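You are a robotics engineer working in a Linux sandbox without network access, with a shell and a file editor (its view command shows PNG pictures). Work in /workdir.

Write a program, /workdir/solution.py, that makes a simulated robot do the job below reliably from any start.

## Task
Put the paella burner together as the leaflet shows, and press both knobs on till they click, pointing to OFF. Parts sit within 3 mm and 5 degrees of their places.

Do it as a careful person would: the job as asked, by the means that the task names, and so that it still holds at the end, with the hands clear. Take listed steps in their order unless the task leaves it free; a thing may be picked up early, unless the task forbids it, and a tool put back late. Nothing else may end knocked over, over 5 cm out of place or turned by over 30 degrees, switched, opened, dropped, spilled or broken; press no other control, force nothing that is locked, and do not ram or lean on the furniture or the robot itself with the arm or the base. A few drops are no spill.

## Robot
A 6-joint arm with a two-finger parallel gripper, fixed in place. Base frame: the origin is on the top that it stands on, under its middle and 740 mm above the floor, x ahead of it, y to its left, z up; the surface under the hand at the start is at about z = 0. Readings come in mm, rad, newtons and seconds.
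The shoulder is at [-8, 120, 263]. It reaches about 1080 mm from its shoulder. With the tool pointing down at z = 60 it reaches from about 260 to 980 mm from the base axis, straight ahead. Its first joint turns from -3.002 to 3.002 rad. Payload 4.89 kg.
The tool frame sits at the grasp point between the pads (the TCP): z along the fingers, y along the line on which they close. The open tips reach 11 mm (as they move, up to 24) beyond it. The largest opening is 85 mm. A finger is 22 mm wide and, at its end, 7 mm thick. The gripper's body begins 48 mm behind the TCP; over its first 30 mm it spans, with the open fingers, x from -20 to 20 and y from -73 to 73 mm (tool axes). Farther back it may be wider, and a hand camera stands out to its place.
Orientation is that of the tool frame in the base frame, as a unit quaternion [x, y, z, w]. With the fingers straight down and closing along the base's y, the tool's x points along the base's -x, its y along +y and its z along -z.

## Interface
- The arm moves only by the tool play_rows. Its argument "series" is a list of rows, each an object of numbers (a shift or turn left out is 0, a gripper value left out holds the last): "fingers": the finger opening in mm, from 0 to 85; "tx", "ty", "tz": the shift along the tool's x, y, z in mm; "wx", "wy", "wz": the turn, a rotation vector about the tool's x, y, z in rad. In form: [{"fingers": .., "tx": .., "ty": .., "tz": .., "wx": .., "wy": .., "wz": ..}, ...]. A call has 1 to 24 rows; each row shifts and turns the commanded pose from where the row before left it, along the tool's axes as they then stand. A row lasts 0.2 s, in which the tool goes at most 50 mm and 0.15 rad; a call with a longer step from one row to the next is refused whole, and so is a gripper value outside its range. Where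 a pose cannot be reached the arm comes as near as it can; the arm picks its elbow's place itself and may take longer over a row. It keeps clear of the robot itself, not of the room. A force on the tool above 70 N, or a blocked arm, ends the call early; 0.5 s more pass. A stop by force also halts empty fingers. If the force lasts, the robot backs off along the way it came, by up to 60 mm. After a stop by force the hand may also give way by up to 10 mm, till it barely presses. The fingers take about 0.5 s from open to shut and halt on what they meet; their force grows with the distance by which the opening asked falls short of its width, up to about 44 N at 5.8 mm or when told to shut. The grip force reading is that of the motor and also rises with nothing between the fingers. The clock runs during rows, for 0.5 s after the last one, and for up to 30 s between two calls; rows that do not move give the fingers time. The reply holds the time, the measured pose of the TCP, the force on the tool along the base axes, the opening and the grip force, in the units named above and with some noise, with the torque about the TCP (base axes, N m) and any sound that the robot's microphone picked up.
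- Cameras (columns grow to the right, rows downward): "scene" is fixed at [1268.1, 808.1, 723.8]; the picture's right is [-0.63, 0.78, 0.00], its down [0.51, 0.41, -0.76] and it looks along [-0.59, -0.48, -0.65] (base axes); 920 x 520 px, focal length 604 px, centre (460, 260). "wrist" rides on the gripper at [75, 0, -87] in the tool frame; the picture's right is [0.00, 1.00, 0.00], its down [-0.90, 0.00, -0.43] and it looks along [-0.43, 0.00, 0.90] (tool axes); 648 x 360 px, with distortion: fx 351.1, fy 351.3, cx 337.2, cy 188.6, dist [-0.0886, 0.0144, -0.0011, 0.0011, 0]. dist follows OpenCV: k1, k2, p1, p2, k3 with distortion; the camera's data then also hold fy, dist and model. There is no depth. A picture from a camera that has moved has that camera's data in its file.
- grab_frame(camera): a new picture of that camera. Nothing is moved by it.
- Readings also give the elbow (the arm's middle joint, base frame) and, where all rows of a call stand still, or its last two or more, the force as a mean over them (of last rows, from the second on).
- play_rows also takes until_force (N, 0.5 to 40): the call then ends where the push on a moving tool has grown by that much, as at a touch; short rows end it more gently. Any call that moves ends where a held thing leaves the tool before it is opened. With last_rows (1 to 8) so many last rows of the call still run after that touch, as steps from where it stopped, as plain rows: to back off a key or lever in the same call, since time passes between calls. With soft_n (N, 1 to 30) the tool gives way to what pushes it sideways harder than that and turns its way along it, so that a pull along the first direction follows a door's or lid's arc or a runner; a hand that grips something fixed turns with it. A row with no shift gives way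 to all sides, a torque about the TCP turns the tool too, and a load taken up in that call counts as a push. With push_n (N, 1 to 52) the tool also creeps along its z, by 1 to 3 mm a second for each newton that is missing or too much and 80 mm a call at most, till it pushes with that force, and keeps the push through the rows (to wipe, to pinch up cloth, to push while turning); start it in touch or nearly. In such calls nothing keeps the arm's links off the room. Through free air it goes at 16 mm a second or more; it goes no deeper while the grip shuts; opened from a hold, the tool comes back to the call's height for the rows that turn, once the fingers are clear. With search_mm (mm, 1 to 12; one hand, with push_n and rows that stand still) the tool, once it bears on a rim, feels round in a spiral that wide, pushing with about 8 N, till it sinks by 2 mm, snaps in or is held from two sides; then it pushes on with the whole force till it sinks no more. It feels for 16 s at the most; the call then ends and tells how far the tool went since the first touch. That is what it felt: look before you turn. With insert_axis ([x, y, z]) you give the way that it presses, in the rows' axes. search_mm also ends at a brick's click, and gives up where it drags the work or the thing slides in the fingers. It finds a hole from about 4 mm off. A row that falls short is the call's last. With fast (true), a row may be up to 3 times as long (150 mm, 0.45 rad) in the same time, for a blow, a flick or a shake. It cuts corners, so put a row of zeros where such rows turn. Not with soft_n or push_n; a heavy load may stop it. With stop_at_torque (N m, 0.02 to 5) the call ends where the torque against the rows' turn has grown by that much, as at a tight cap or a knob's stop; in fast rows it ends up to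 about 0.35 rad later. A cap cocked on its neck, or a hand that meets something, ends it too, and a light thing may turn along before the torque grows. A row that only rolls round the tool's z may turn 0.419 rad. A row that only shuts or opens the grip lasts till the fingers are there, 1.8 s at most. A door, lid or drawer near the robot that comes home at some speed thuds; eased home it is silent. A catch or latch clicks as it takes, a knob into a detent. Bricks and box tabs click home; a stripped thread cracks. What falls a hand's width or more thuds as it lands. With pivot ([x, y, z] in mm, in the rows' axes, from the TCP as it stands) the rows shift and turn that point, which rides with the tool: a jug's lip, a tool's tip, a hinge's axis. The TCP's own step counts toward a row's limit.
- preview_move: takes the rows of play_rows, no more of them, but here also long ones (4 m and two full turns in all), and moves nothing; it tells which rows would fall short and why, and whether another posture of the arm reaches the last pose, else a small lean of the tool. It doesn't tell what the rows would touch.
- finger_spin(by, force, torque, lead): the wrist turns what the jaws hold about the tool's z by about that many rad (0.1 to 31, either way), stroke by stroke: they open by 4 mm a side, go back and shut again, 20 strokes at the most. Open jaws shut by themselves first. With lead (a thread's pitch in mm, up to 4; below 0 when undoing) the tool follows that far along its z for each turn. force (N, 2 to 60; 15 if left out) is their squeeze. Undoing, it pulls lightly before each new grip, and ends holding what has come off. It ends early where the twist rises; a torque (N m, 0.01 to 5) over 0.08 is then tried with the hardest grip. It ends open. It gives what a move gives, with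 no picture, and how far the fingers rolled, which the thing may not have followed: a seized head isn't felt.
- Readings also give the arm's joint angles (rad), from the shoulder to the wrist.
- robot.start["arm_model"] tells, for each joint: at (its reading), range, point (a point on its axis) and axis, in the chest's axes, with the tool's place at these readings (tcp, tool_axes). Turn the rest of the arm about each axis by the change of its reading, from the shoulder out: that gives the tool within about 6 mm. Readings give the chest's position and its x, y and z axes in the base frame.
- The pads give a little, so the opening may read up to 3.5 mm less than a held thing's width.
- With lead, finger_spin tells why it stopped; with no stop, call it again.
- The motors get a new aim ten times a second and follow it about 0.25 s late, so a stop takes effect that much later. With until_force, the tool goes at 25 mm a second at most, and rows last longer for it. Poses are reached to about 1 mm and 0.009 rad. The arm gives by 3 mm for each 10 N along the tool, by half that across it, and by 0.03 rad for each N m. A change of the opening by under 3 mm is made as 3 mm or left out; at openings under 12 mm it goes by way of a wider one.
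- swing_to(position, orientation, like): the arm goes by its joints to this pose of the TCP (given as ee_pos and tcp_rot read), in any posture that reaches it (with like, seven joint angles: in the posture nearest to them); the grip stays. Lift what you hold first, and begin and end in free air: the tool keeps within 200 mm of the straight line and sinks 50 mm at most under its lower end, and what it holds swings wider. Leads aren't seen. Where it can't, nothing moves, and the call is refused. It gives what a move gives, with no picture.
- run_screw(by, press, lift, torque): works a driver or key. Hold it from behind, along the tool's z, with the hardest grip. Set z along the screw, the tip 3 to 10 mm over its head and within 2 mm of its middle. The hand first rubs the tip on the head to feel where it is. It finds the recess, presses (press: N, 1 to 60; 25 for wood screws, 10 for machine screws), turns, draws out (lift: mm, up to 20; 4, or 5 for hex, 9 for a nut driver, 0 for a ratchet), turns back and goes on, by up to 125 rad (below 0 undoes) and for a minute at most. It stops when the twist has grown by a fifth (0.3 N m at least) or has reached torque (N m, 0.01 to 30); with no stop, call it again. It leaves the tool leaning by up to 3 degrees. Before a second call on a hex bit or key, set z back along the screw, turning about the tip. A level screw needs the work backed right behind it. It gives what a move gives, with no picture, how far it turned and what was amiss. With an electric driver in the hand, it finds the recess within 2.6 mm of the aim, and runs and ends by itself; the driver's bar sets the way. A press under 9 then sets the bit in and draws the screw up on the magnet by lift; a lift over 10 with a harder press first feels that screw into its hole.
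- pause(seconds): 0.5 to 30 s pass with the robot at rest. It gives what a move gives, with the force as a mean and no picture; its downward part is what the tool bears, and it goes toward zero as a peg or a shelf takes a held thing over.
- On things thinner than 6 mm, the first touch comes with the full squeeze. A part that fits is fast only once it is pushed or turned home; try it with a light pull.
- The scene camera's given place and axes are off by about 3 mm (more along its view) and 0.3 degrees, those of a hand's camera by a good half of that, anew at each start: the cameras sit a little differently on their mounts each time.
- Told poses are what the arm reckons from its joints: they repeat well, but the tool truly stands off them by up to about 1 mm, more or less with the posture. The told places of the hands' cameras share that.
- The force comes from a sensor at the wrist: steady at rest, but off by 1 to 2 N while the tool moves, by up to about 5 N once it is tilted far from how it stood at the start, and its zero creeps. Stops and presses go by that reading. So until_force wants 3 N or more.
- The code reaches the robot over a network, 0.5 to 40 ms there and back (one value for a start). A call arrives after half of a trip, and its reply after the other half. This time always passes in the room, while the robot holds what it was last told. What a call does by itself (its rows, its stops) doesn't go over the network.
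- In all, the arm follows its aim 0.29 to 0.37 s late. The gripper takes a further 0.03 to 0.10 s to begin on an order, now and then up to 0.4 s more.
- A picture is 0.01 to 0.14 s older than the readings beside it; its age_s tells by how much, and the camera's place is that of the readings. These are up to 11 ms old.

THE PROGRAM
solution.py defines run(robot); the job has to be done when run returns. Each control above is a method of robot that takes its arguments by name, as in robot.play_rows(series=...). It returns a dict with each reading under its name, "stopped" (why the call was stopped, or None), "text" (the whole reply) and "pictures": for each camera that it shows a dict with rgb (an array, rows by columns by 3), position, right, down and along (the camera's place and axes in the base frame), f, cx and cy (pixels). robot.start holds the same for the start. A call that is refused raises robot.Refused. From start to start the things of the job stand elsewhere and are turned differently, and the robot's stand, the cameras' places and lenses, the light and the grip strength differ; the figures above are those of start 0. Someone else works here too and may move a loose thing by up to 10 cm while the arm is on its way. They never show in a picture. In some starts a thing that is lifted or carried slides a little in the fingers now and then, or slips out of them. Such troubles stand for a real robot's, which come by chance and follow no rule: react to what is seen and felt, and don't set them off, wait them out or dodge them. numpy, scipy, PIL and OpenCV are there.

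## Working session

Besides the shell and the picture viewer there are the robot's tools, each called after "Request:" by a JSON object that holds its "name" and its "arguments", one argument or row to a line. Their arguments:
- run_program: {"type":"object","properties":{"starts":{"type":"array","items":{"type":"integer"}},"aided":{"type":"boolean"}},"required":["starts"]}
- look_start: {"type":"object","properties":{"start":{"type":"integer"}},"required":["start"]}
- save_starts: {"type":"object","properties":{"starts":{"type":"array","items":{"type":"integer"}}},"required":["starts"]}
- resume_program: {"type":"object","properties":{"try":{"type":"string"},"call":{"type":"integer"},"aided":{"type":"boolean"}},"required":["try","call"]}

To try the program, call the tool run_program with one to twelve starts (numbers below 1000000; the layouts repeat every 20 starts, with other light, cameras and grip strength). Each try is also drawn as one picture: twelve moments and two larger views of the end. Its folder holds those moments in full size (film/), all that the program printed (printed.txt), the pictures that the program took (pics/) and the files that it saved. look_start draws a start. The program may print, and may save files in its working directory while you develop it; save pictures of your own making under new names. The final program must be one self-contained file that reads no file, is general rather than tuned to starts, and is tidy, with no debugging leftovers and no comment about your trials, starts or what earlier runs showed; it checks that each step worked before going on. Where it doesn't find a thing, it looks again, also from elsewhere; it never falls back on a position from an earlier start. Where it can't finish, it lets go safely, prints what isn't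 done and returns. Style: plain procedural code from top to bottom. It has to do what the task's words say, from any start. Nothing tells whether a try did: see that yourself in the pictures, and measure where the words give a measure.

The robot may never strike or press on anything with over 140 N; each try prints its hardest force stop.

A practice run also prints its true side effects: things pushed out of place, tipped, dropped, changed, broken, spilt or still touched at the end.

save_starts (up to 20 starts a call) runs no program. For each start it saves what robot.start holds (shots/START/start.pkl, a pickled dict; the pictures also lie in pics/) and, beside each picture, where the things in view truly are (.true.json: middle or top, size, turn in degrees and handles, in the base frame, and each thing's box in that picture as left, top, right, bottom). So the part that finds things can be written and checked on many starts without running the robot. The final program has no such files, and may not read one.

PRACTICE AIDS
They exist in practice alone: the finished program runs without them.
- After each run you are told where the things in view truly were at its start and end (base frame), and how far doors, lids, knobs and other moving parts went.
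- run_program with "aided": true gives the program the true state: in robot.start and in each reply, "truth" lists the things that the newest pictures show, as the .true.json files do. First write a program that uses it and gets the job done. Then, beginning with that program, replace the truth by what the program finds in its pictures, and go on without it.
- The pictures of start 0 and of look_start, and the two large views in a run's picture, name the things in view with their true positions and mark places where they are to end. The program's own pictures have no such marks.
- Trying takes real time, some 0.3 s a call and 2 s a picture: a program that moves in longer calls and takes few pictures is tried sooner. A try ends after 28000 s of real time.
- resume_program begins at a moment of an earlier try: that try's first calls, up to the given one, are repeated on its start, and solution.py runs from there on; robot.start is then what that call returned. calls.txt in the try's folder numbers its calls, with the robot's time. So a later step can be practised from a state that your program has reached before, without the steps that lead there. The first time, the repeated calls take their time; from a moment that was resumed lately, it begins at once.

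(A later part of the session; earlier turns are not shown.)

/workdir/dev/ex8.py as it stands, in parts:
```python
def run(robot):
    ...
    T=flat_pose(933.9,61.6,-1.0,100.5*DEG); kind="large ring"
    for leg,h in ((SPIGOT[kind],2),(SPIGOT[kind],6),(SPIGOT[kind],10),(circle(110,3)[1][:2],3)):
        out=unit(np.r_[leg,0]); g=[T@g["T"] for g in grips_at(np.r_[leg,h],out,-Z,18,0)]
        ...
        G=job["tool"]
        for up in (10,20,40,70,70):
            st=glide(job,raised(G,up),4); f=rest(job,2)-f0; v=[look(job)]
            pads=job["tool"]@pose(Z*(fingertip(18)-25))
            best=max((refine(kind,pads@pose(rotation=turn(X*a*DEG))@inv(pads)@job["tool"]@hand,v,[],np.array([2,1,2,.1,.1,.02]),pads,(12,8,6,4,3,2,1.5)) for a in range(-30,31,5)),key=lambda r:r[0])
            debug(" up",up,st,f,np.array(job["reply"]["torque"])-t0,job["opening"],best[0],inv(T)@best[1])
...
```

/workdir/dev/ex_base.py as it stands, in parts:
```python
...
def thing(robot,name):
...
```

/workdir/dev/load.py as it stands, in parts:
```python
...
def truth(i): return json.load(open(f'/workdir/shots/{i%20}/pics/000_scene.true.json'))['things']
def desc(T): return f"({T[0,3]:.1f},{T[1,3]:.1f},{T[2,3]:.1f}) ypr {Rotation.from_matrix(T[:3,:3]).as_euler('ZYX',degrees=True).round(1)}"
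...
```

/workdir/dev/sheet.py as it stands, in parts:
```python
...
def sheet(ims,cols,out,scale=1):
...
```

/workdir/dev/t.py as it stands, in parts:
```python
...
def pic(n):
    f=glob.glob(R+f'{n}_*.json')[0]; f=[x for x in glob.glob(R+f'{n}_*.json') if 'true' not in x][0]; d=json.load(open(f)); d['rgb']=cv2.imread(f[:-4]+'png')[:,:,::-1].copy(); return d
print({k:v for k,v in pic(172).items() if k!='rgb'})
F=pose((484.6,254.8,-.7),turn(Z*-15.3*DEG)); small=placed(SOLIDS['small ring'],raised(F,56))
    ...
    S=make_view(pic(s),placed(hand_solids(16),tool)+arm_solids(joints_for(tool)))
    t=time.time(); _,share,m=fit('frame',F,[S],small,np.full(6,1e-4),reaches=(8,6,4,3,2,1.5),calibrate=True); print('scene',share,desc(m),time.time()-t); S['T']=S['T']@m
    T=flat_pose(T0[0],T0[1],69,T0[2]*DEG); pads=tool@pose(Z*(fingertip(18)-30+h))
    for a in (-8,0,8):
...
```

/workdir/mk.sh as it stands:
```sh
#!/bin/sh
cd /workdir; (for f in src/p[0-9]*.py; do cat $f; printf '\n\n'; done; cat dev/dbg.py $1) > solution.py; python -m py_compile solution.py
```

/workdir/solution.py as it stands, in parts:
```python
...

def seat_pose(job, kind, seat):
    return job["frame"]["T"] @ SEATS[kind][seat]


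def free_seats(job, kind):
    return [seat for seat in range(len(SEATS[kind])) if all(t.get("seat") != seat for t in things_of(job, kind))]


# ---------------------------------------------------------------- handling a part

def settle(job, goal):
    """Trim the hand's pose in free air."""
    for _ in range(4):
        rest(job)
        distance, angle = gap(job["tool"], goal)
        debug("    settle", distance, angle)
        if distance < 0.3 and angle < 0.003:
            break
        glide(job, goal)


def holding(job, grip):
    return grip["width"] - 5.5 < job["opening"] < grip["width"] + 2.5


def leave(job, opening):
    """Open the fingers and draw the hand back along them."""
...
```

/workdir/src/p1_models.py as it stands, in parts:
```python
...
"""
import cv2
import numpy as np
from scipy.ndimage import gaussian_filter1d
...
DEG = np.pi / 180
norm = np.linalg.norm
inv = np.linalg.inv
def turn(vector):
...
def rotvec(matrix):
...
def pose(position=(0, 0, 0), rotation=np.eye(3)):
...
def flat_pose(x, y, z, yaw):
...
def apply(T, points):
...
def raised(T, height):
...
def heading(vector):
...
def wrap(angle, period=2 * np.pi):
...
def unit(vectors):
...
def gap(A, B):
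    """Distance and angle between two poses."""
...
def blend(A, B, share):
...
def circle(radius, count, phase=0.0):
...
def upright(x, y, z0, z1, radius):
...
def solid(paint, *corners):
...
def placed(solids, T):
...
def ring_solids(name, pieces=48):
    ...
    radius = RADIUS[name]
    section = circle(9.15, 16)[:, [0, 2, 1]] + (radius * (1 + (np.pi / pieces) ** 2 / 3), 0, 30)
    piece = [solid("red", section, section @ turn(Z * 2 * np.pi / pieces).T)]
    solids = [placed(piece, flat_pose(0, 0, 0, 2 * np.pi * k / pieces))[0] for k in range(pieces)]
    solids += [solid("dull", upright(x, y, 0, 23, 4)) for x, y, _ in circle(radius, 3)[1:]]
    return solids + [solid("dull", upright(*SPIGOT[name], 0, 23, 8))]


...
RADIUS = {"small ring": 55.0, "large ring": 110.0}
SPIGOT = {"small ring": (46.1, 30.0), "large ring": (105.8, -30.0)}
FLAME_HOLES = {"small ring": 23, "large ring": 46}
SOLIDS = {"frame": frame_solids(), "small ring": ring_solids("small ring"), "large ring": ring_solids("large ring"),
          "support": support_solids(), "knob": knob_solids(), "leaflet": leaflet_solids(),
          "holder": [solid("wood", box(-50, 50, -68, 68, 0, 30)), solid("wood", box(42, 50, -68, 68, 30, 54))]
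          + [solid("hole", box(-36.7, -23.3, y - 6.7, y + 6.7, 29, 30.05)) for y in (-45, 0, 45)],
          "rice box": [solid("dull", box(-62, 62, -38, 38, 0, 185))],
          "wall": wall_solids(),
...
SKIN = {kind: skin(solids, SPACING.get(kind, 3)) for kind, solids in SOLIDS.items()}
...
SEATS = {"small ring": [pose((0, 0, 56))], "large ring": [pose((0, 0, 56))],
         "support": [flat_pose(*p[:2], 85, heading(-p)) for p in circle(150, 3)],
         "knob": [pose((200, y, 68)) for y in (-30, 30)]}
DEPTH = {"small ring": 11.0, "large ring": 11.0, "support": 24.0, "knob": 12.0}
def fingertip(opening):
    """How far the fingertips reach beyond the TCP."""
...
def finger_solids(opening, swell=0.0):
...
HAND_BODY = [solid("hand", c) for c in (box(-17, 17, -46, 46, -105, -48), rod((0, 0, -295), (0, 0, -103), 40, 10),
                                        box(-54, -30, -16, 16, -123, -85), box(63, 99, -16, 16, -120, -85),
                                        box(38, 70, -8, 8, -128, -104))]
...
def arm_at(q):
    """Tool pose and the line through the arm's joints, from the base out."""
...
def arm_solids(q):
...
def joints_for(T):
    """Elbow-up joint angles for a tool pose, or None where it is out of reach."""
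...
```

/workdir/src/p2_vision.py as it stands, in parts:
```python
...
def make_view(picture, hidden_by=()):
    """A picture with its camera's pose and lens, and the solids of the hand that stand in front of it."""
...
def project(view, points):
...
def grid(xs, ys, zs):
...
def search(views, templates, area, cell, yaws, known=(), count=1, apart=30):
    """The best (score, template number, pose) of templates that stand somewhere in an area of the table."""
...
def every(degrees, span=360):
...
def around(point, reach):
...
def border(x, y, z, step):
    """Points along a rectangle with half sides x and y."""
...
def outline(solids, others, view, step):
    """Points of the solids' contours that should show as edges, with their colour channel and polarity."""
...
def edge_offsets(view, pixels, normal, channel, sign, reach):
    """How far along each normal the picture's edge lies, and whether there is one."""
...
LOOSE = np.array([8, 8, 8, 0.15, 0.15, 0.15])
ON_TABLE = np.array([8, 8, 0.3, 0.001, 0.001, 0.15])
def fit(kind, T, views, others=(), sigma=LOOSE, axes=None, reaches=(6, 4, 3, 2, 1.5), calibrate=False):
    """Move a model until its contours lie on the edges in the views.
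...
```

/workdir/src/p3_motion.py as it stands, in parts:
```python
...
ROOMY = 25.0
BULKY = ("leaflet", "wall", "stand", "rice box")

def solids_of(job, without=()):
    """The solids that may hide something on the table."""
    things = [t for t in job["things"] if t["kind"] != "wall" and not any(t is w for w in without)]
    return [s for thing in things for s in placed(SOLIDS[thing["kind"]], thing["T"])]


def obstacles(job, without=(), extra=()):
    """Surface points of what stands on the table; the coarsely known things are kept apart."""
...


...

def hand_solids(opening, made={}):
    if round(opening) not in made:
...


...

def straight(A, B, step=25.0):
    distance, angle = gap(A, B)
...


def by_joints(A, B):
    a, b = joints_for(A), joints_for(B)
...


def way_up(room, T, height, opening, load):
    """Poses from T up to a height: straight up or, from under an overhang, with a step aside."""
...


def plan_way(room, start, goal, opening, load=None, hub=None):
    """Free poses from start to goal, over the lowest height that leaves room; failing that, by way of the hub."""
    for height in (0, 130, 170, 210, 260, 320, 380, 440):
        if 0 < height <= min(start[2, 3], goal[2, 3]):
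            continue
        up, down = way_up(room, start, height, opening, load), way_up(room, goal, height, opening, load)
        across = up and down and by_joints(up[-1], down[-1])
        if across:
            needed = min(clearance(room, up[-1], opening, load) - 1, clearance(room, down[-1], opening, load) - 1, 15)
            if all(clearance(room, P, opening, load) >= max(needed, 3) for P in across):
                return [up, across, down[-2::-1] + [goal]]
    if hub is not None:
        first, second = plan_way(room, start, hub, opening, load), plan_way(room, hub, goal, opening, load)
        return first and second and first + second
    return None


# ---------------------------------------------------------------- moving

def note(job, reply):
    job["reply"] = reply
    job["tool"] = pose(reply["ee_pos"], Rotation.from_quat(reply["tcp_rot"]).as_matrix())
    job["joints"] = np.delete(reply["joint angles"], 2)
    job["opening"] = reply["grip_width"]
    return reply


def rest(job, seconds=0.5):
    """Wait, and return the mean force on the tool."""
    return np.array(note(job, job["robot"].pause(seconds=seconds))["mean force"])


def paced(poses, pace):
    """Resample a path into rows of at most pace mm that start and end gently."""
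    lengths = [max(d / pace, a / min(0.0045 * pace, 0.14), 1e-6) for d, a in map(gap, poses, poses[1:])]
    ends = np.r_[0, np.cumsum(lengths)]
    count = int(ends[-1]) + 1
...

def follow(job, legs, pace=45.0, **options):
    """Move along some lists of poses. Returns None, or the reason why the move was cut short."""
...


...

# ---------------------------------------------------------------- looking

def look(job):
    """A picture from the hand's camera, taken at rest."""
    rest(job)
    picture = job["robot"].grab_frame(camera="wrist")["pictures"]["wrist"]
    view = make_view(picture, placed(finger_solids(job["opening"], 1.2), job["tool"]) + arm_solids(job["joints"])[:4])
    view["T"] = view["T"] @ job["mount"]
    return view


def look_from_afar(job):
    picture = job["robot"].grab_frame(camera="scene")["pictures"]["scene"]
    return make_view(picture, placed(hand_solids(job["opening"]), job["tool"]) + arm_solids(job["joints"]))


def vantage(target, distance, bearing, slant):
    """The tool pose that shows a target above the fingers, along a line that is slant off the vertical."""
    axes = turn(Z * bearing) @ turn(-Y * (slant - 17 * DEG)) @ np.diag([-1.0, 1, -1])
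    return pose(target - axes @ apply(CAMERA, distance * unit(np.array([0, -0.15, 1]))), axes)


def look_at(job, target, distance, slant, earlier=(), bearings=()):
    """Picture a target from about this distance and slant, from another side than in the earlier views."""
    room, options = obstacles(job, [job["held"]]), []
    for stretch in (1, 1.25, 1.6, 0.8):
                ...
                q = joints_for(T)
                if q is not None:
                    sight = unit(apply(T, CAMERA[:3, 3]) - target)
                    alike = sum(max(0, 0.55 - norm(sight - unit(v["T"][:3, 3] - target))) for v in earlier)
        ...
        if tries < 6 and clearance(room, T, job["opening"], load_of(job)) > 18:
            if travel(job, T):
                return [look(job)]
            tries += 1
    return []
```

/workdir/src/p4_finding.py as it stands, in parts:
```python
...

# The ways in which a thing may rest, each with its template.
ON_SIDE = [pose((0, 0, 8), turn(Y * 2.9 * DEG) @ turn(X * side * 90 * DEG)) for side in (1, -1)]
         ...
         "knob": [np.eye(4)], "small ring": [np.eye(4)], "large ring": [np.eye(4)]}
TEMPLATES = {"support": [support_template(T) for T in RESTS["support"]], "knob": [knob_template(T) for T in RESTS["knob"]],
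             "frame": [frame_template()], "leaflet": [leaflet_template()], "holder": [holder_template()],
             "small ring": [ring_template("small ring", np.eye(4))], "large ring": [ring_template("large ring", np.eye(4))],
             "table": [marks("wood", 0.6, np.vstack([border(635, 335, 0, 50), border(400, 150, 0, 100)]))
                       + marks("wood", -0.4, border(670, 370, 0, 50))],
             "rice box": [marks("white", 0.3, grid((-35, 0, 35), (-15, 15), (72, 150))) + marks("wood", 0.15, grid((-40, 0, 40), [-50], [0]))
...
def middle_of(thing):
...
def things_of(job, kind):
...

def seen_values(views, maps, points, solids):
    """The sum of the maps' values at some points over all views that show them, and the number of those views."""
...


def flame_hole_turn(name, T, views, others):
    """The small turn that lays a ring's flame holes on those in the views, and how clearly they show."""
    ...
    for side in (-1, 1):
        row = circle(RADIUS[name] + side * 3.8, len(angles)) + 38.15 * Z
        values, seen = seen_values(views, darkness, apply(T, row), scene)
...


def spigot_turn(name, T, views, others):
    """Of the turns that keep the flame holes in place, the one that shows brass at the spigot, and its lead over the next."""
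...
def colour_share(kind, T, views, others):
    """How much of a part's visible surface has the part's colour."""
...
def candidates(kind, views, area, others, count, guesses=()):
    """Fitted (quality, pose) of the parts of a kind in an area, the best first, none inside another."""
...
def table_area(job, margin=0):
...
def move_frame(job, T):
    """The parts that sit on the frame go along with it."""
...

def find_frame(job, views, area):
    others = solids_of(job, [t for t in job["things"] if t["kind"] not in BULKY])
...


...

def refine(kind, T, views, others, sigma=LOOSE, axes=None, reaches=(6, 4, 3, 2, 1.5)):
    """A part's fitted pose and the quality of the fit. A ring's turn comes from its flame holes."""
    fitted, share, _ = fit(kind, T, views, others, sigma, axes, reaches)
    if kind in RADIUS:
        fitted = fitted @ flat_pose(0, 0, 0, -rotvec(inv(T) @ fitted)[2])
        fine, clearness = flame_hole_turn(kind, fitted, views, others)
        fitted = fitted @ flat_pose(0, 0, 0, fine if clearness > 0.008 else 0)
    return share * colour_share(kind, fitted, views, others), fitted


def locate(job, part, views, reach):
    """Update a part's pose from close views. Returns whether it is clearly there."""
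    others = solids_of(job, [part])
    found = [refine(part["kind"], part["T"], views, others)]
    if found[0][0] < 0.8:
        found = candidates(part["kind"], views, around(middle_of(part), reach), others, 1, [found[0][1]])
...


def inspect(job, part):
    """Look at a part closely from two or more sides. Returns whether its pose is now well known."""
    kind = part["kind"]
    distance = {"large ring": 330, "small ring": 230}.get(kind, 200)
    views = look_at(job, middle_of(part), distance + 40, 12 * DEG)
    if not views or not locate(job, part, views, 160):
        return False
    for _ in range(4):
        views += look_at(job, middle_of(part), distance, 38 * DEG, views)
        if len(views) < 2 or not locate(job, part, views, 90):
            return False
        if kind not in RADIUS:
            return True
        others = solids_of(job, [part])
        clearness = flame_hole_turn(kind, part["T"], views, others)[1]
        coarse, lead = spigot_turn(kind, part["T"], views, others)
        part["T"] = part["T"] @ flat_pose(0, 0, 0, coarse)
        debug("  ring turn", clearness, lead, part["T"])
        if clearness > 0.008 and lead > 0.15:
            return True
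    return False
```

View /tmp/a.png

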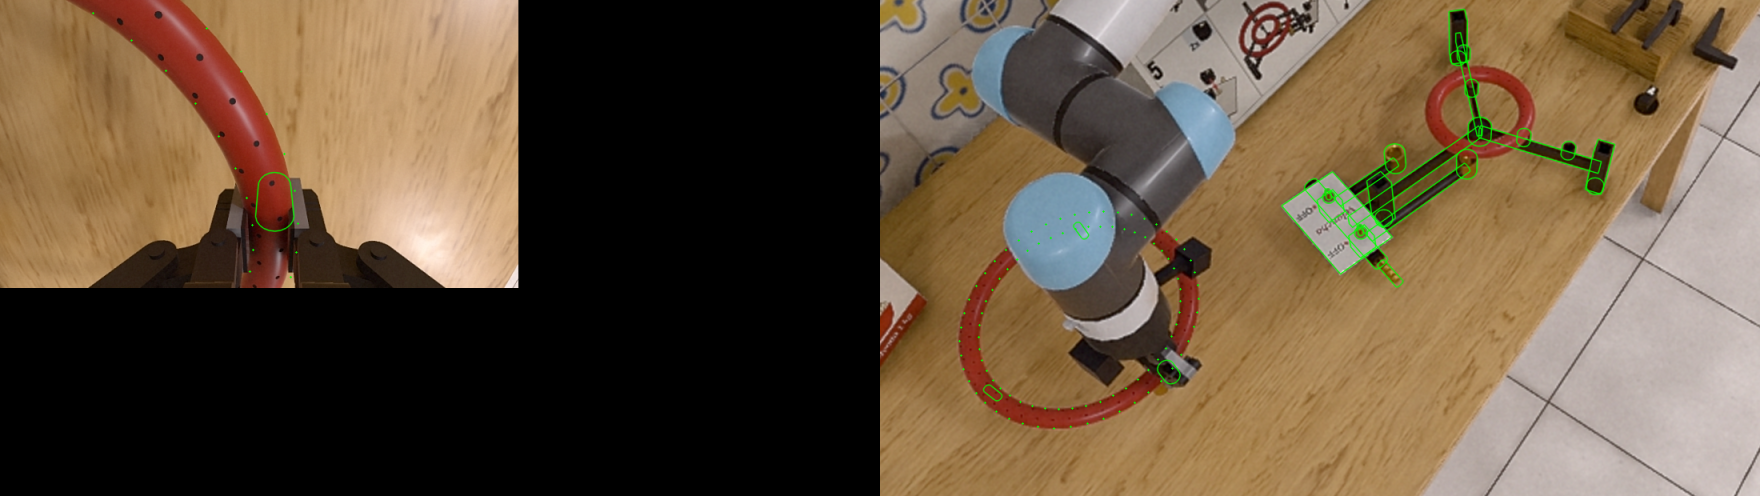

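```bash
cd /workdir/dev; python - <<'E'
s=open('t.py').read()
a=s.index("    T=flat_pose(T0[0]")
s=s[:a].replace("print({k:v for k,v in pic(172).items() if k!='rgb'})","ims=[]").replace("print('scene',share,desc(m),time.time()-t); ","")+'''    leg=SPIGOT['large ring']; T=min((tool@inv(g['T']) for g in grips_at(np.r_[leg,h],unit(np.r_[leg,0]),-Z,18,0)),key=lambda T:abs(wrap(heading(T[:3,0])-T0[2]*DEG)))
    pads=tool@pose(Z*(fingertip(18)-30+h))
    for sg in (.02,.1,.5):
      for VS in ([V],[V,S],[S]):
        t=time.time();P,q,_=fit('large ring',T,VS,[],np.array([sg,sg/2,sg,.1,.1,.1]),pads,(24,16,12,8,6,4,3,2,1.5))
        print(h,sg,len(VS),round(q,2),desc(inv(pads)@P@inv(T)@pads),np.round(flame_hole_turn('large ring',P,[V],[]),3))
        if sg==.02 and len(VS)==2:
            im=cv2.resize(V['rgb'][:,:,::-1],None,fx=2,fy=2); c=outline(placed(SOLIDS['large ring'],P),[],V,5)
            for u in c[1]: cv2.circle(im,tuple(((u+.5)*2-.5).round().astype(int)),1,(0,255,0),-1)
            for side,ph in ((-1,0),(1,.5)):
                for u in project(V,apply(P,circle(110+side*3.8,46,ph)+38.15*Z)): cv2.circle(im,tuple(((u+.5)*2-.5).round().astype(int)),3,(255,255,0),1)
            ims.append(im[:,100:860])
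sheet(ims,3,'/tmp/a.png',.75)
'''
open('t.py','w').write(s)
E
python t.py
```

```text
2 0.02 1 0.75 (-0.0,0.0,-0.0) ypr [6.3 5.9 1.4] [0.02 0.07]
2 0.02 2 0.52 (-0.0,0.0,0.0) ypr [5.9 4.  3.4] [0.01 0.07]
2 0.02 1 0.84 (-0.0,0.0,0.0) ypr [3.8 1.5 0.8] [0.01 0.03]
2 0.1 1 0.75 (-0.0,0.0,-0.0) ypr [6.3 5.9 1.4] [0.02 0.07]
2 0.1 2 0.53 (-0.0,0.0,0.0) ypr [5.8 4.  3.4] [0.01 0.07]
2 0.1 1 0.84 (-0.0,0.0,0.0) ypr [3.8 1.5 0.8] [0.01 0.03]
2 0.5 1 0.79 (-0.2,0.3,-0.1) ypr [6.  5.5 0.9] [0.02 0.07]
2 0.5 2 0.62 (-0.1,0.5,-0.1) ypr [5.5 3.7 3.2] [0.02 0.06]
2 0.5 1 0.99 (-0.2,0.3,0.5) ypr [3.9 0.7 0.8] [0.   0.06]
6 0.02 1 0.6 (0.0,0.0,-0.0) ypr [-0.4  3.2  4.8] [0.01 0.05]
6 0.02 2 0.43 (0.0,0.0,0.0) ypr [-0.2  4.3  2.8] [0.01 0.06]
6 0.02 1 0.92 (-0.0,0.0,0.0) ypr [-3.2  0.7 -1.2] [0.   0.02]
6 0.1 1 0.6 (0.0,0.0,-0.0) ypr [-0.4  3.2  4.7] [0.01 0.05]
6 0.1 2 0.45 (0.0,0.0,0.0) ypr [-0.3  4.2  2.6] [0.01 0.06]
6 0.1 1 0.92 (-0.0,0.0,0.0) ypr [-3.2  0.7 -1.2] [0.   0.02]
6 0.5 1 0.65 (0.0,0.3,-0.1) ypr [-0.6  3.6  3.3] [0.01 0.05]
6 0.5 2 0.61 (0.1,0.7,0.3) ypr [-1.1  4.4  0.8] [0.01 0.05]
6 0.5 1 0.97 (-0.1,0.2,0.4) ypr [-3.1  0.3 -1.1] [-0.    0.04]
10 0.02 1 0.6 (0.0,0.0,0.0) ypr [0.1 3.2 6. ] [0.02 0.05]
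10 0.02 2 0.41 (-0.0,0.0,0.0) ypr [0.4 4.6 3. ] [0.02 0.06]
10 0.02 1 0.97 (-0.0,0.0,0.0) ypr [-2.6  0.5 -0.6] [0.01 0.02]
10 0.1 1 0.61 (0.0,0.0,0.0) ypr [0.1 3.3 5.8] [0.02 0.05]
10 0.1 2 0.42 (-0.0,0.0,0.0) ypr [0.3 4.7 2.9] [0.02 0.06]
10 0.1 1 0.97 (-0.0,0.0,0.0) ypr [-2.6  0.5 -0.6] [0.01 0.02]
10 0.5 1 0.69 (0.1,0.4,0.1) ypr [-0.1  3.8  4.1] [0.02 0.05]
10 0.5 2 0.63 (0.1,0.7,0.5) ypr [-0.3  4.8  2.1] [0.02 0.05]
10 0.5 1 0.99 (-0.1,0.2,0.4) ypr [-2.5  0.1 -0.5] [0.01 0.04]
```

View /tmp/a.png

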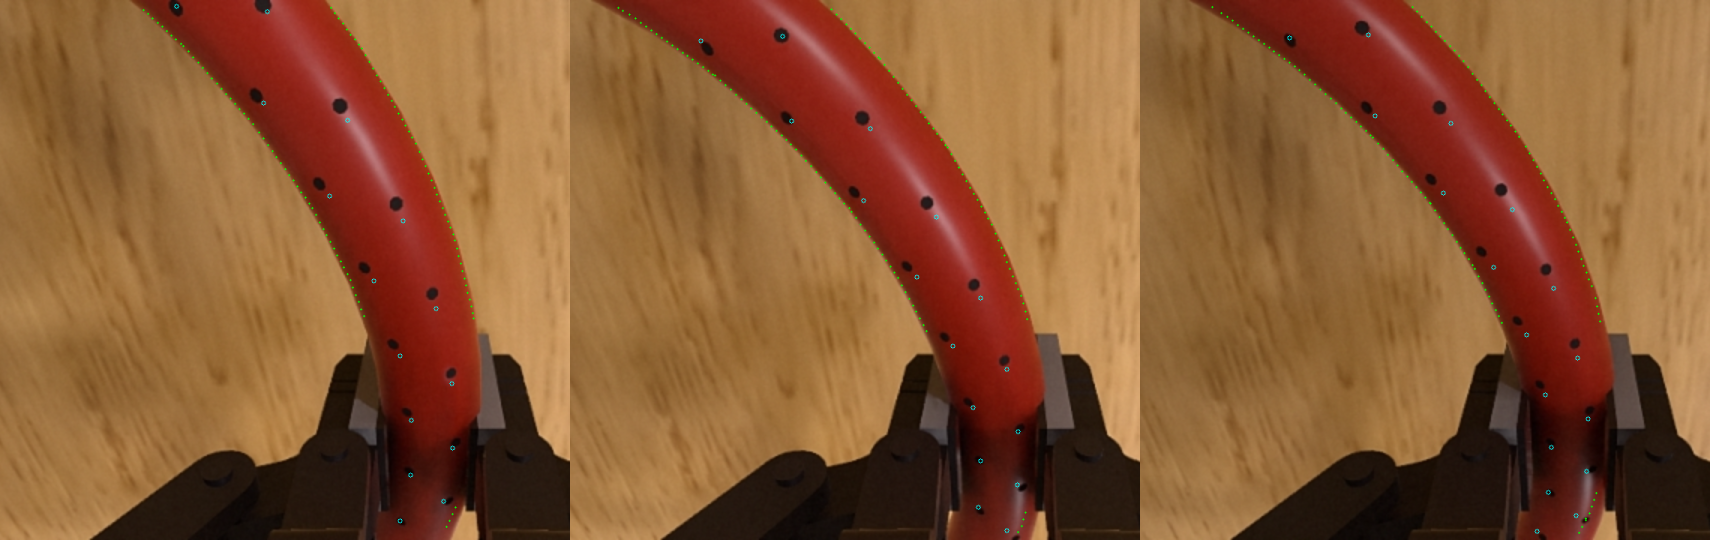

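```bash
cd /workdir/dev; python - <<'E'
s=open('t.py').read()
a=s.index("    for sg in")
s=s[:a]+'''    P,q,_=fit('large ring',T,[S],[],np.array([.5,.25,.5,.1,.1,.1]),pads,(12,8,6,4,3,2,1.5))
    red=cv2.GaussianBlur(V['rgb'][...,0].astype(np.float32),(0,0),.7); d=1-red/np.maximum(cv2.morphologyEx(red,cv2.MORPH_CLOSE,np.ones((21,21))),1)
    n,lab,st,c=cv2.connectedComponentsWithStats((d>.42).astype(np.uint8)); c=c[(st[:,4]>12)&(st[:,4]<200)]; c=c[(c[:,1]>8)&(c[:,1]<262)]
    def holes(a,r): return np.vstack([circle(110+side*r*np.sin(a),46,ph)+(30+r*np.cos(a))*Z for side,ph in ((-1,0),(1,.5))])
    dd,ix=cKDTree(project(V,apply(P,holes(.436,9)))).query(c); c=c[dd<25]; ix=ix[dd<25]
    from scipy.optimize import least_squares
    f=lambda x:(project(V,apply(pads@pose(x[:3],turn(x[3:6]))@inv(pads)@P,holes(x[6],9)[ix]))-c).ravel()
    r=least_squares(f,np.r_[np.zeros(6),.436],loss='soft_l1',f_scale=.5); x=r.x; Q=pads@pose(x[:3],turn(x[3:6]))@inv(pads)@P
    print(len(c),'rms',np.sqrt((r.fun**2).mean()).round(2),'angle',x[6]/DEG,desc(inv(pads)@Q@inv(T)@pads),'scene',desc(inv(pads)@P@inv(T)@pads))
    o=outline(placed(SOLIDS['large ring'],Q),[],V,5); off,seen=edge_offsets(V,*o[1:],8)
    for sd in (1,-1):
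        m=seen&(o[2][:,0]*sd>0); print('  side',sd,(off[m]*norm(o[0][m]-V['T'][:3,3],axis=1)/351)[::6].round(2))
'''
open('t.py','w').write(s)
E
python t.py
```

```text
8 rms 0.07 angle 28.496981267890806 (0.7,0.7,-0.6) ypr [3.9 0.5 0.6] scene (-0.2,0.3,0.5) ypr [3.9 0.7 0.8]
  side 1 [0.64 0.77 0.72 0.98 0.9  0.98 0.88 0.94 0.58]
  side -1 [0.64 0.68 0.4  0.66 0.46 0.62 0.55 0.52 0.7  0.52]
10 rms 0.07 angle 28.508767649135628 (0.3,0.8,-1.1) ypr [-3.  -0.7 -0.8] scene (-0.1,0.2,0.4) ypr [-3.1  0.3 -1.1]
  side 1 [0.83 1.15 1.06 1.14 0.96 1.19 1.   1.35 0.96]
  side -1 [0.71 0.2  0.24 0.21 0.2  0.33 0.35 0.27 0.45 0.32 0.33 0.58]
11 rms 0.08 angle 28.639763881968168 (1.2,0.8,-0.9) ypr [-2.9 -0.6 -0.5] scene (-0.1,0.2,0.4) ypr [-2.5  0.1 -0.5]
  side 1 [0.82 1.05 1.01 1.06 1.02 1.13 0.94 1.15 0.29 0.88]
  side -1 [0.54 0.39 0.24 0.35 0.29 0.6  0.3  0.52 0.47 0.47 0.76]
```

```bash
cd /workdir; sed -i 's/circle(9.15, 16)/circle(9.75, 16)/' src/p1_models.py; sed -i 's/side \* 3.8, len(angles)) + 38.15 \* Z/side * 4.3, len(angles)) + 38.6 * Z/' src/p4_finding.py; cd dev; python - <<'E'
s=open('t.py').read()
a=s.index("    P,q,_=fit('large ring',T,[S]")
s=s[:a]+'''    for sg in (.5,2):
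      for VS in ([V],[V,S]):
        P,q,_=fit('large ring',T,VS,[],np.array([sg,sg/2,sg,.1,.1,.1]),pads,(24,16,12,8,6,4,3,2,1.5))
        print(h,sg,len(VS),round(q,2),desc(inv(pads)@P@inv(T)@pads),np.round(flame_hole_turn('large ring',P,[V],[]),3))
'''
open('t.py','w').write(s)
E
python t.py
```

```text
2 0.5 1 0.98 (-0.1,0.3,-0.0) ypr [4.7 0.8 1.8] [0.01 0.09]
2 0.5 2 0.84 (-0.0,0.5,0.2) ypr [4.5 1.  1.1] [0.01 0.09]
2 2 1 0.98 (0.3,0.5,0.1) ypr [4.4 1.2 0.8] [0.01 0.09]
2 2 2 0.91 (2.8,1.0,-0.4) ypr [2.8 0.6 0.8] [-0.01  0.09]
6 0.5 1 0.89 (-0.1,0.4,0.1) ypr [-2.4 -1.3  2.8] [0.   0.06]
6 0.5 2 0.89 (-0.0,0.9,0.2) ypr [-2.6  0.3 -0.7] [0.   0.08]
6 2 1 0.96 (-0.7,0.9,-0.7) ypr [-2.3 -1.6  1.8] [0.01 0.07]
6 2 2 0.92 (-0.8,1.4,-0.9) ypr [-2.5 -0.4 -1.1] [0.01 0.07]
10 0.5 1 0.91 (-0.2,0.5,0.0) ypr [-1.8 -1.6  4.2] [0.01 0.06]
10 0.5 2 0.91 (0.2,0.9,0.1) ypr [-2.1  0.2 -0. ] [0.01 0.08]
10 2 1 0.94 (0.7,0.8,-0.1) ypr [-2.3 -0.4  1.3] [0.01 0.08]
10 2 2 0.91 (1.6,1.3,-0.7) ypr [-3.2 -0.4 -0.4] [-0.    0.07]
```

```bash
cd /workdir
python - <<'E'
s=open('dev/ex8.py').read()
s=s.replace("((SPIGOT[kind],2),(SPIGOT[kind],6),(SPIGOT[kind],10),(circle(110,3)[1][:2],3))","((circle(110,3)[1][:2],4),)").replace("(10,20,40,70,70)","(20,50,80,80)")
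s=s.replace("v=[look(job)]","v=[look(job),look_from_afar(job)]").replace("range(-30,31,5)","range(-30,31,10)").replace("np.array([2,1,2,.1,.1,.02])","np.array([.5,.5,.5,.2,.1,.1])")
open('dev/ex8.py','w').write(s)
E
./mk.sh dev/ex8.py
```

```text
(no output)
```

Request:
{"name": "resume_program", "arguments": {
  "try": "007_start5",
  "call": 116
}}

```text
start 5: the program ran to its end; ended at 219 s after 34 calls; force stops 0; side effects: none; picture: runs/017_start5/film.png
truly, at the start (base frame, mm): burner frame middle [561.0, 235.0, 43.0], turned -15.0 degrees; small burner ring middle [244.0, 113.0, 20.0], turned -153.0 degrees; large burner ring middle [934.0, 63.0, 20.0], turned 101.0 degrees; pan support middle [223.0, 360.0, 35.0], turned -180.0 degrees; pan support middle [223.0, 315.0, 35.0], turned -180.0 degrees; pan support middle [147.0, 428.0, 6.0], turned 4.0 degrees; gas knob middle [303.0, 392.0, 12.0], turned 177.0 degrees; gas knob middle [109.0, 323.0, 12.0], turned 130.0 degrees; support holder middle [215.0, 315.0, 27.0], turned -180.0 degrees
truly, at the end (base frame, mm): burner frame middle [561.0, 235.0, 43.0], turned -15.0 degrees; small burner ring middle [485.0, 255.0, 76.0], turned -15.0 degrees; large burner ring middle [938.0, 57.0, 20.0], turned 97.0 degrees; pan support middle [223.0, 360.0, 35.0], turned -180.0 degrees; pan support middle [223.0, 315.0, 35.0], turned -180.0 degrees; pan support middle [147.0, 428.0, 6.0], turned 4.0 degrees; gas knob middle [303.0, 392.0, 12.0], turned 177.0 degrees; gas knob middle [109.0, 323.0, 12.0], turned 130.0 degrees; rice box middle [1070.0, -160.0, 90.0], turned -166.0 degrees; leaflet middle [476.0, -109.0, 133.0], turned 177.0 degrees
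```

```bash
cd /workdir; cat runs/017*/log.txt
```

```text
pose 0.789 (934.1 61.8 -1.2|0.1 -0.1 100.8)
grip [-55 95.3] 4 15.6 30.1
 up 20 None [0.2 0.52 -4.15] [-0.21 0.27 -0.03] 16.5 0.626 (-6.7 -0.6 13.9|3.2 1.3 -3.5)
 up 50 None [-0.05 -0.21 -4.84] [-0.25 0.36 0.01] 16.5 0.597 (-6.9 -0.7 41.3|4.2 2.2 -3.4)
 up 80 None [-0.13 -0.18 -4.89] [-0.25 0.33 -0.01] 16.5 0.607 (-6.3 0.2 70.7|4.4 2.4 -3.4)
 up 80 None [-0.31 -0.04 -4.55] [-0.24 0.33 0.02] 16.5 0.587 (-7.8 -0.6 71.0|4.0 2.7 -3.8)
```

```bash
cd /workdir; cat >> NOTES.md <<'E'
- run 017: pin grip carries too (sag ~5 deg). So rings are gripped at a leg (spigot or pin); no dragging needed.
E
python - <<'E'
p='src/p3_motion.py'; s=open(p).read()
def swap(a,b,new):
    global s
    i=s.index(a); j=s.index(b,i) if b else len(s)
    s=s[:i]+new+s[j:]
swap('def solids_of','def obstacles','''def solids_of(job, without=()):
    """The solids that may hide something on the table."""
    things = [t for t in job["things"] if t["kind"] != "wall" and not any(t is w for w in (*without, job["held"]))]
    return [s for thing in things for s in placed(SOLIDS[thing["kind"]], thing["T"])]


''')
swap('def obstacles','def hand_solids','''def obstacles(job, without=None):
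    """Surface points of what stands on the table, sorted along x, with a wider margin for what is coarsely known."""
    things = [t for t in job["things"] if t is not without]
    fine, bulky = (np.vstack([apply(t["T"], SKIN[t["kind"]]) for t in things if (t["kind"] in BULKY) == big]) for big in (False, True))
    points = np.vstack([np.c_[fine, np.zeros(len(fine))], np.c_[bulky, np.full(len(bulky), 7.0)]])
    return {"points": points[points[:, 0].argsort()], "for arm": np.vstack([fine[::40], bulky[::3]]),
            "fine": cKDTree(fine), "bulky": cKDTree(bulky)}


def from_segment(points, a, b):
    offsets = points - a
    offsets -= np.clip(offsets @ (b - a) / ((b - a) @ (b - a)), 0, 1)[:, None] * (b - a)
    return np.sqrt(np.einsum("ij,ij->i", offsets, offsets).min())


''')
swap('def hand_solids','def straight','''@lru_cache(maxsize=None)
def hand_solids(opening):
    return finger_solids(opening) + HAND_BODY


def clearance(room, T, opening, load=None):
    """The least gap left by hand, arm and load (points in the tool's axes) at a tool pose; negative if out of reach."""
    q = joints_for(T)
    if q is None:
        return -100.0
    hand, line = hand_solids(round(opening)), arm_at(q)[1]
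    corners = apply(T, np.vstack([s["corners"] for s in hand]))
    gaps = [ROOMY, corners[:, 2].min() + 1, line[5:, 2].min() - 70]
    low, high = corners.min(0) - ROOMY, corners.max(0) + ROOMY
    near = room["points"][slice(*np.searchsorted(room["points"][:, 0], (low[0], high[0])))]
    near = near[(near[:, 1] > low[1]) & (near[:, 1] < high[1]) & (near[:, 2] > low[2])]
    if len(near):
        local = apply(inv(T), near[:, :3]).T
        gaps += [((s["planes"][:, :3] @ local + s["planes"][:, 3:]).max(0) - near[:, 3]).min() for s in hand]
    if load is not None:
        carried = apply(T, load)
        gaps += [room["fine"].query(carried, distance_upper_bound=ROOMY)[0].min() - 1,
                 room["bulky"].query(carried, distance_upper_bound=ROOMY)[0].min() - 7, carried[:, 2].min() + 6]
        corners = np.vstack([corners, carried])
    if min(gaps) > 0:
        gaps += [from_segment(corners, line[k], line[k + 1]) - radius for k, radius in ((0, 85), (1, 75), (2, 70), (4, 58))]
        gaps += [from_segment(room["for arm"], line[k], line[k + 1]) - radius for k, radius in ((2, 66), (3, 82), (4, 62), (5, 68), (6, 64))]
    return min(gaps)


''')
swap('def by_joints','def way_up','''def ways_across(A, B):
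    """Two ways on which the tool turns as it would by the joints: along the straight line, and along the joints' arc."""
    a, b = joints_for(A), joints_for(B)
    if a is None or b is None:
        return []
    count = int(max(np.abs(b - a).max() / 0.12, gap(A, B)[0] / 30)) + 1
    shares = np.arange(1, count + 1) / count
    arc = [arm_at(a + (b - a) * share)[0] for share in shares]
    line = [pose(blend(A, B, share)[:3, 3], P[:3, :3]) for share, P in zip(shares, arc)]
    joints = [a] + [joints_for(P) for P in line]
    return [line, arc] if all(q is not None for q in joints) and np.abs(np.diff(joints, axis=0)).max() < 0.3 else [arc]


''')
swap('def plan_way','# ---------------------------------------------------------------- moving','''def plan_way(room, start, goal, opening, load=None, hub=None):
    """Free poses from start to goal, over the lowest height that leaves room; failing that, by way of the hub."""
    lower = min(start[2, 3], goal[2, 3])
    for height in [max(lower, 125)] + [h for h in (150, 175, 210, 260, 320, 380, 440) if h > lower]:
        up, down = way_up(room, start, height, opening, load), way_up(room, goal, height, opening, load)
        for across in ways_across(up[-1], down[-1]) if up and down else []:
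            needed = min(clearance(room, up[-1], opening, load) - 1, clearance(room, down[-1], opening, load) - 1, 18)
            if all(clearance(room, P, opening, load) >= max(needed, 3) for P in across):
                return [up, across, down[-2::-1] + [goal]]
    if hub is not None:
        first, second = plan_way(room, start, hub, opening, load), plan_way(room, hub, goal, opening, load)
        return first and second and first + second
    return None


''')
swap('def note','def rest','''def note(job, reply):
    """Take in the readings of a reply. A held part goes along with the tool, unless the fingers have lost it."""
    job["tool"] = pose(reply["ee_pos"], Rotation.from_quat(reply["tcp_rot"]).as_matrix())
    job["joints"] = np.delete(reply["joint angles"], 2)
    job["opening"] = reply["grip_width"]
    job["snaps"] += "snap" in str(reply.get("heard"))
    if reply.get("heard") or reply.get("stopped"): debug("      ~", reply["time"], reply.get("heard"), str(reply.get("stopped"))[:70], reply["wrist_force"])
    job["time"] = reply["time"]  # debug
    part = job["held"]
    if part is not None:
        part["T"] = job["tool"] @ part["in hand"]
        if job["opening"] < 4 or "left the tool" in str(reply.get("stopped")):
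            job["held"] = None
    return reply


''')
swap('def follow','# ---------------------------------------------------------------- looking','''def play(job, rows, **options):
    """Play some rows. The aim, from which the next rows start, is the measured pose after a stop."""
    stopped = note(job, job["robot"].play_rows(series=rows, **options))["stopped"]
    if stopped:
        job["aim"] = job["tool"]
    return stopped


def follow(job, legs, pace=45.0, **options):
    """Move along some lists of poses. Returns whether the move ran to its end."""
    poses = [job["aim"]]
    for leg in legs:
        if max(gap(poses[-1], P)[0] + 100 * gap(poses[-1], P)[1] for P in leg) > 0.05:
            poses += paced([poses[-1]] + leg, pace)
    steps = [inv(A) @ B for A, B in zip(poses, poses[1:])]
    rows = [dict(zip(("tx", "ty", "tz", "wx", "wy", "wz"), map(float, np.r_[S[:3, 3], rotvec(S)]))) for S in steps]
    for first in range(0, len(rows), 24):
        job["aim"] = poses[min(first + 24, len(rows))]
        if play(job, rows[first:first + 24], **options):
            return False
        if gap(job["aim"], job["tool"])[0] > 30:
            debug("      ~ fell short", job["aim"], job["tool"])
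            rest(job)
            job["aim"] = job["tool"]
            return False
    return True


def glide(job, goal, pace=20.0, **options):
    return follow(job, [[goal]], pace, **options)


def set_fingers(job, opening):
    play(job, [{"fingers": float(opening)}])
    rest(job)


def load_of(job):
    held = job["held"]
    return None if held is None else apply(held["in hand"], SKIN[held["kind"]][::3])


def travel(job, goal):
    """Go to a pose through free air. Returns whether the hand got there."""
    load = load_of(job)
    way = plan_way(obstacles(job, job["held"]), job["aim"], goal, job["opening"], load, job["hub"])
    if way is None: debug("      ~ no way", job["aim"], goal)
    return way is not None and follow(job, way, 45 if load is None else 32)


''')
swap('def look(job)','def vantage','''def look(job):
    """A picture from the hand's camera, taken at rest. The aim is drawn towards where the tool has settled."""
    rest(job)
    distance, angle = gap(job["aim"], job["tool"])
    job["aim"] = blend(job["aim"], job["tool"], np.clip(max(distance / 2, angle / 0.02), 0.35, 1))
    picture = job["robot"].grab_frame(camera="wrist")["pictures"]["wrist"]
    view = make_view(picture, placed(finger_solids(job["opening"], 1.2), job["tool"]) + arm_solids(job["joints"])[:4])
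    return dict(view, T=view["T"] @ job["mount"])


def look_from_afar(job):
    picture = job["robot"].grab_frame(camera="scene")["pictures"]["scene"]
    view = make_view(picture, placed(hand_solids(round(job["opening"])), job["tool"]) + arm_solids(job["joints"]))
    return dict(view, T=view["T"] @ job["scene mount"])


''')
s=s.replace('room, options = obstacles(job, [job["held"]]), []','room, options = obstacles(job, job["held"]), []')
s=s.replace("                if q is not None:\n                    sight","                if q is not None and T[2, 3] > 100:\n                    sight")
s=s.replace('''            if travel(job, T):
                return [look(job)]
''','''            if travel(job, T):
                if job["held"] is None and job["opening"] < 75 and clearance(room, T, 85) > 8:
                    set_fingers(job, 85)
                return [look(job)]
''')
open(p,'w').write(s)

p='src/p1_models.py'; s=open(p).read()
s=s.replace("import cv2\n","from functools import lru_cache\n\nimport cv2\n")
s=s.replace('''solids += [solid("dull", upright(x, y, 0, 23, 4)) for x, y, _ in circle(radius, 3)[1:]]
    return solids + [solid("dull", upright(*SPIGOT[name], 0, 23, 8))]''','''return solids + [solid("dull", upright(x, y, 0, 23, r)) for (x, y, _), r in zip(PEGS[name], (8, 4, 4))]''')
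s=s.replace('FLAME_HOLES = ','''PEGS = {name: np.vstack([(*SPIGOT[name], 0), circle(RADIUS[name], 3)[1:]]) for name in RADIUS}
PEGS.update({"support": np.array([(0.0, 0, -24)]), "knob": np.zeros((1, 3))})
FLAME_HOLES = ''')
open(p,'w').write(s)

p='src/p4_finding.py'; s=open(p).read()
swap('# The ways in which','TEMPLATES =','''# The ways in which a part may rest, each with its template. The first three need nothing but the table.
ON_SIDE = [pose((0, 0, 8), turn(Y * 2.9 * DEG) @ turn(X * side * 90 * DEG)) for side in (1, -1)]
RESTS = {"support": ON_SIDE + [pose((0, 0, 22.8), turn(Y * 32 * DEG)), pose((0, 0, 30)), pose((0, 0, -18)), pose((0, 0, 34), turn(X * np.pi))],
         "knob": [np.eye(4)] + [pose((0, 0, 16.3), turn(Y * side * 92.9 * DEG)) for side in (1, -1)]
         + [pose((0, 0, 16.9), turn(X * side * 118.6 * DEG)) for side in (1, -1)] + [pose((0, 0, 24), turn(X * np.pi))],
         "small ring": [np.eye(4)], "large ring": [np.eye(4)]}
''')
swap('def find_frame','def refine','''def track_frame(job, views, slack=1.5):
    """Correct the frame's pose from some views. Returns whether they show it about where it was."""
    frame, held = job["frame"], job["held"]
    others = solids_of(job, [frame]) + (placed(SOLIDS[held["kind"]], held["T"]) if held else [])
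    T, share, _ = fit("frame", frame["T"], views, others, np.array([slack, slack, 0.03, 2e-4, 2e-4, slack / 200]), reaches=(8, 6, 4, 3, 2, 1.5))
    debug("    frame", share, inv(frame["T"]) @ T)
    if share > 0.5:
        move_frame(job, T)
    return share > 0.5


def find_frame(job, views, area):
    others = solids_of(job, [t for t in job["things"] if t["kind"] not in BULKY])
    T = raised(search(views, TEMPLATES["frame"], area, 4, every(2), others)[0][2], job["frame"]["T"][2, 3])
    T, share, _ = fit("frame", T, views, others, ON_TABLE, reaches=(8, 6, 4, 3, 2, 1.5))
    debug("  find frame", share, T)
    if share > 0.3:
        move_frame(job, T)
    return share > 0.3


def locate_frame(job):
    """Find the frame near where it was or, failing that, anywhere on the table."""
    frame = job["frame"]
    views = look_at(job, apply(frame["T"], (60, 0, 50)), 480, 8 * DEG)
    return bool(views and find_frame(job, views, around(frame["T"][:3, 3], 150))) or find_frame(job, sweep(job), table_area(job))


def measure_frame(job):
    """Locate the frame and measure it from close by. Returns the views, or none if they don't show it."""
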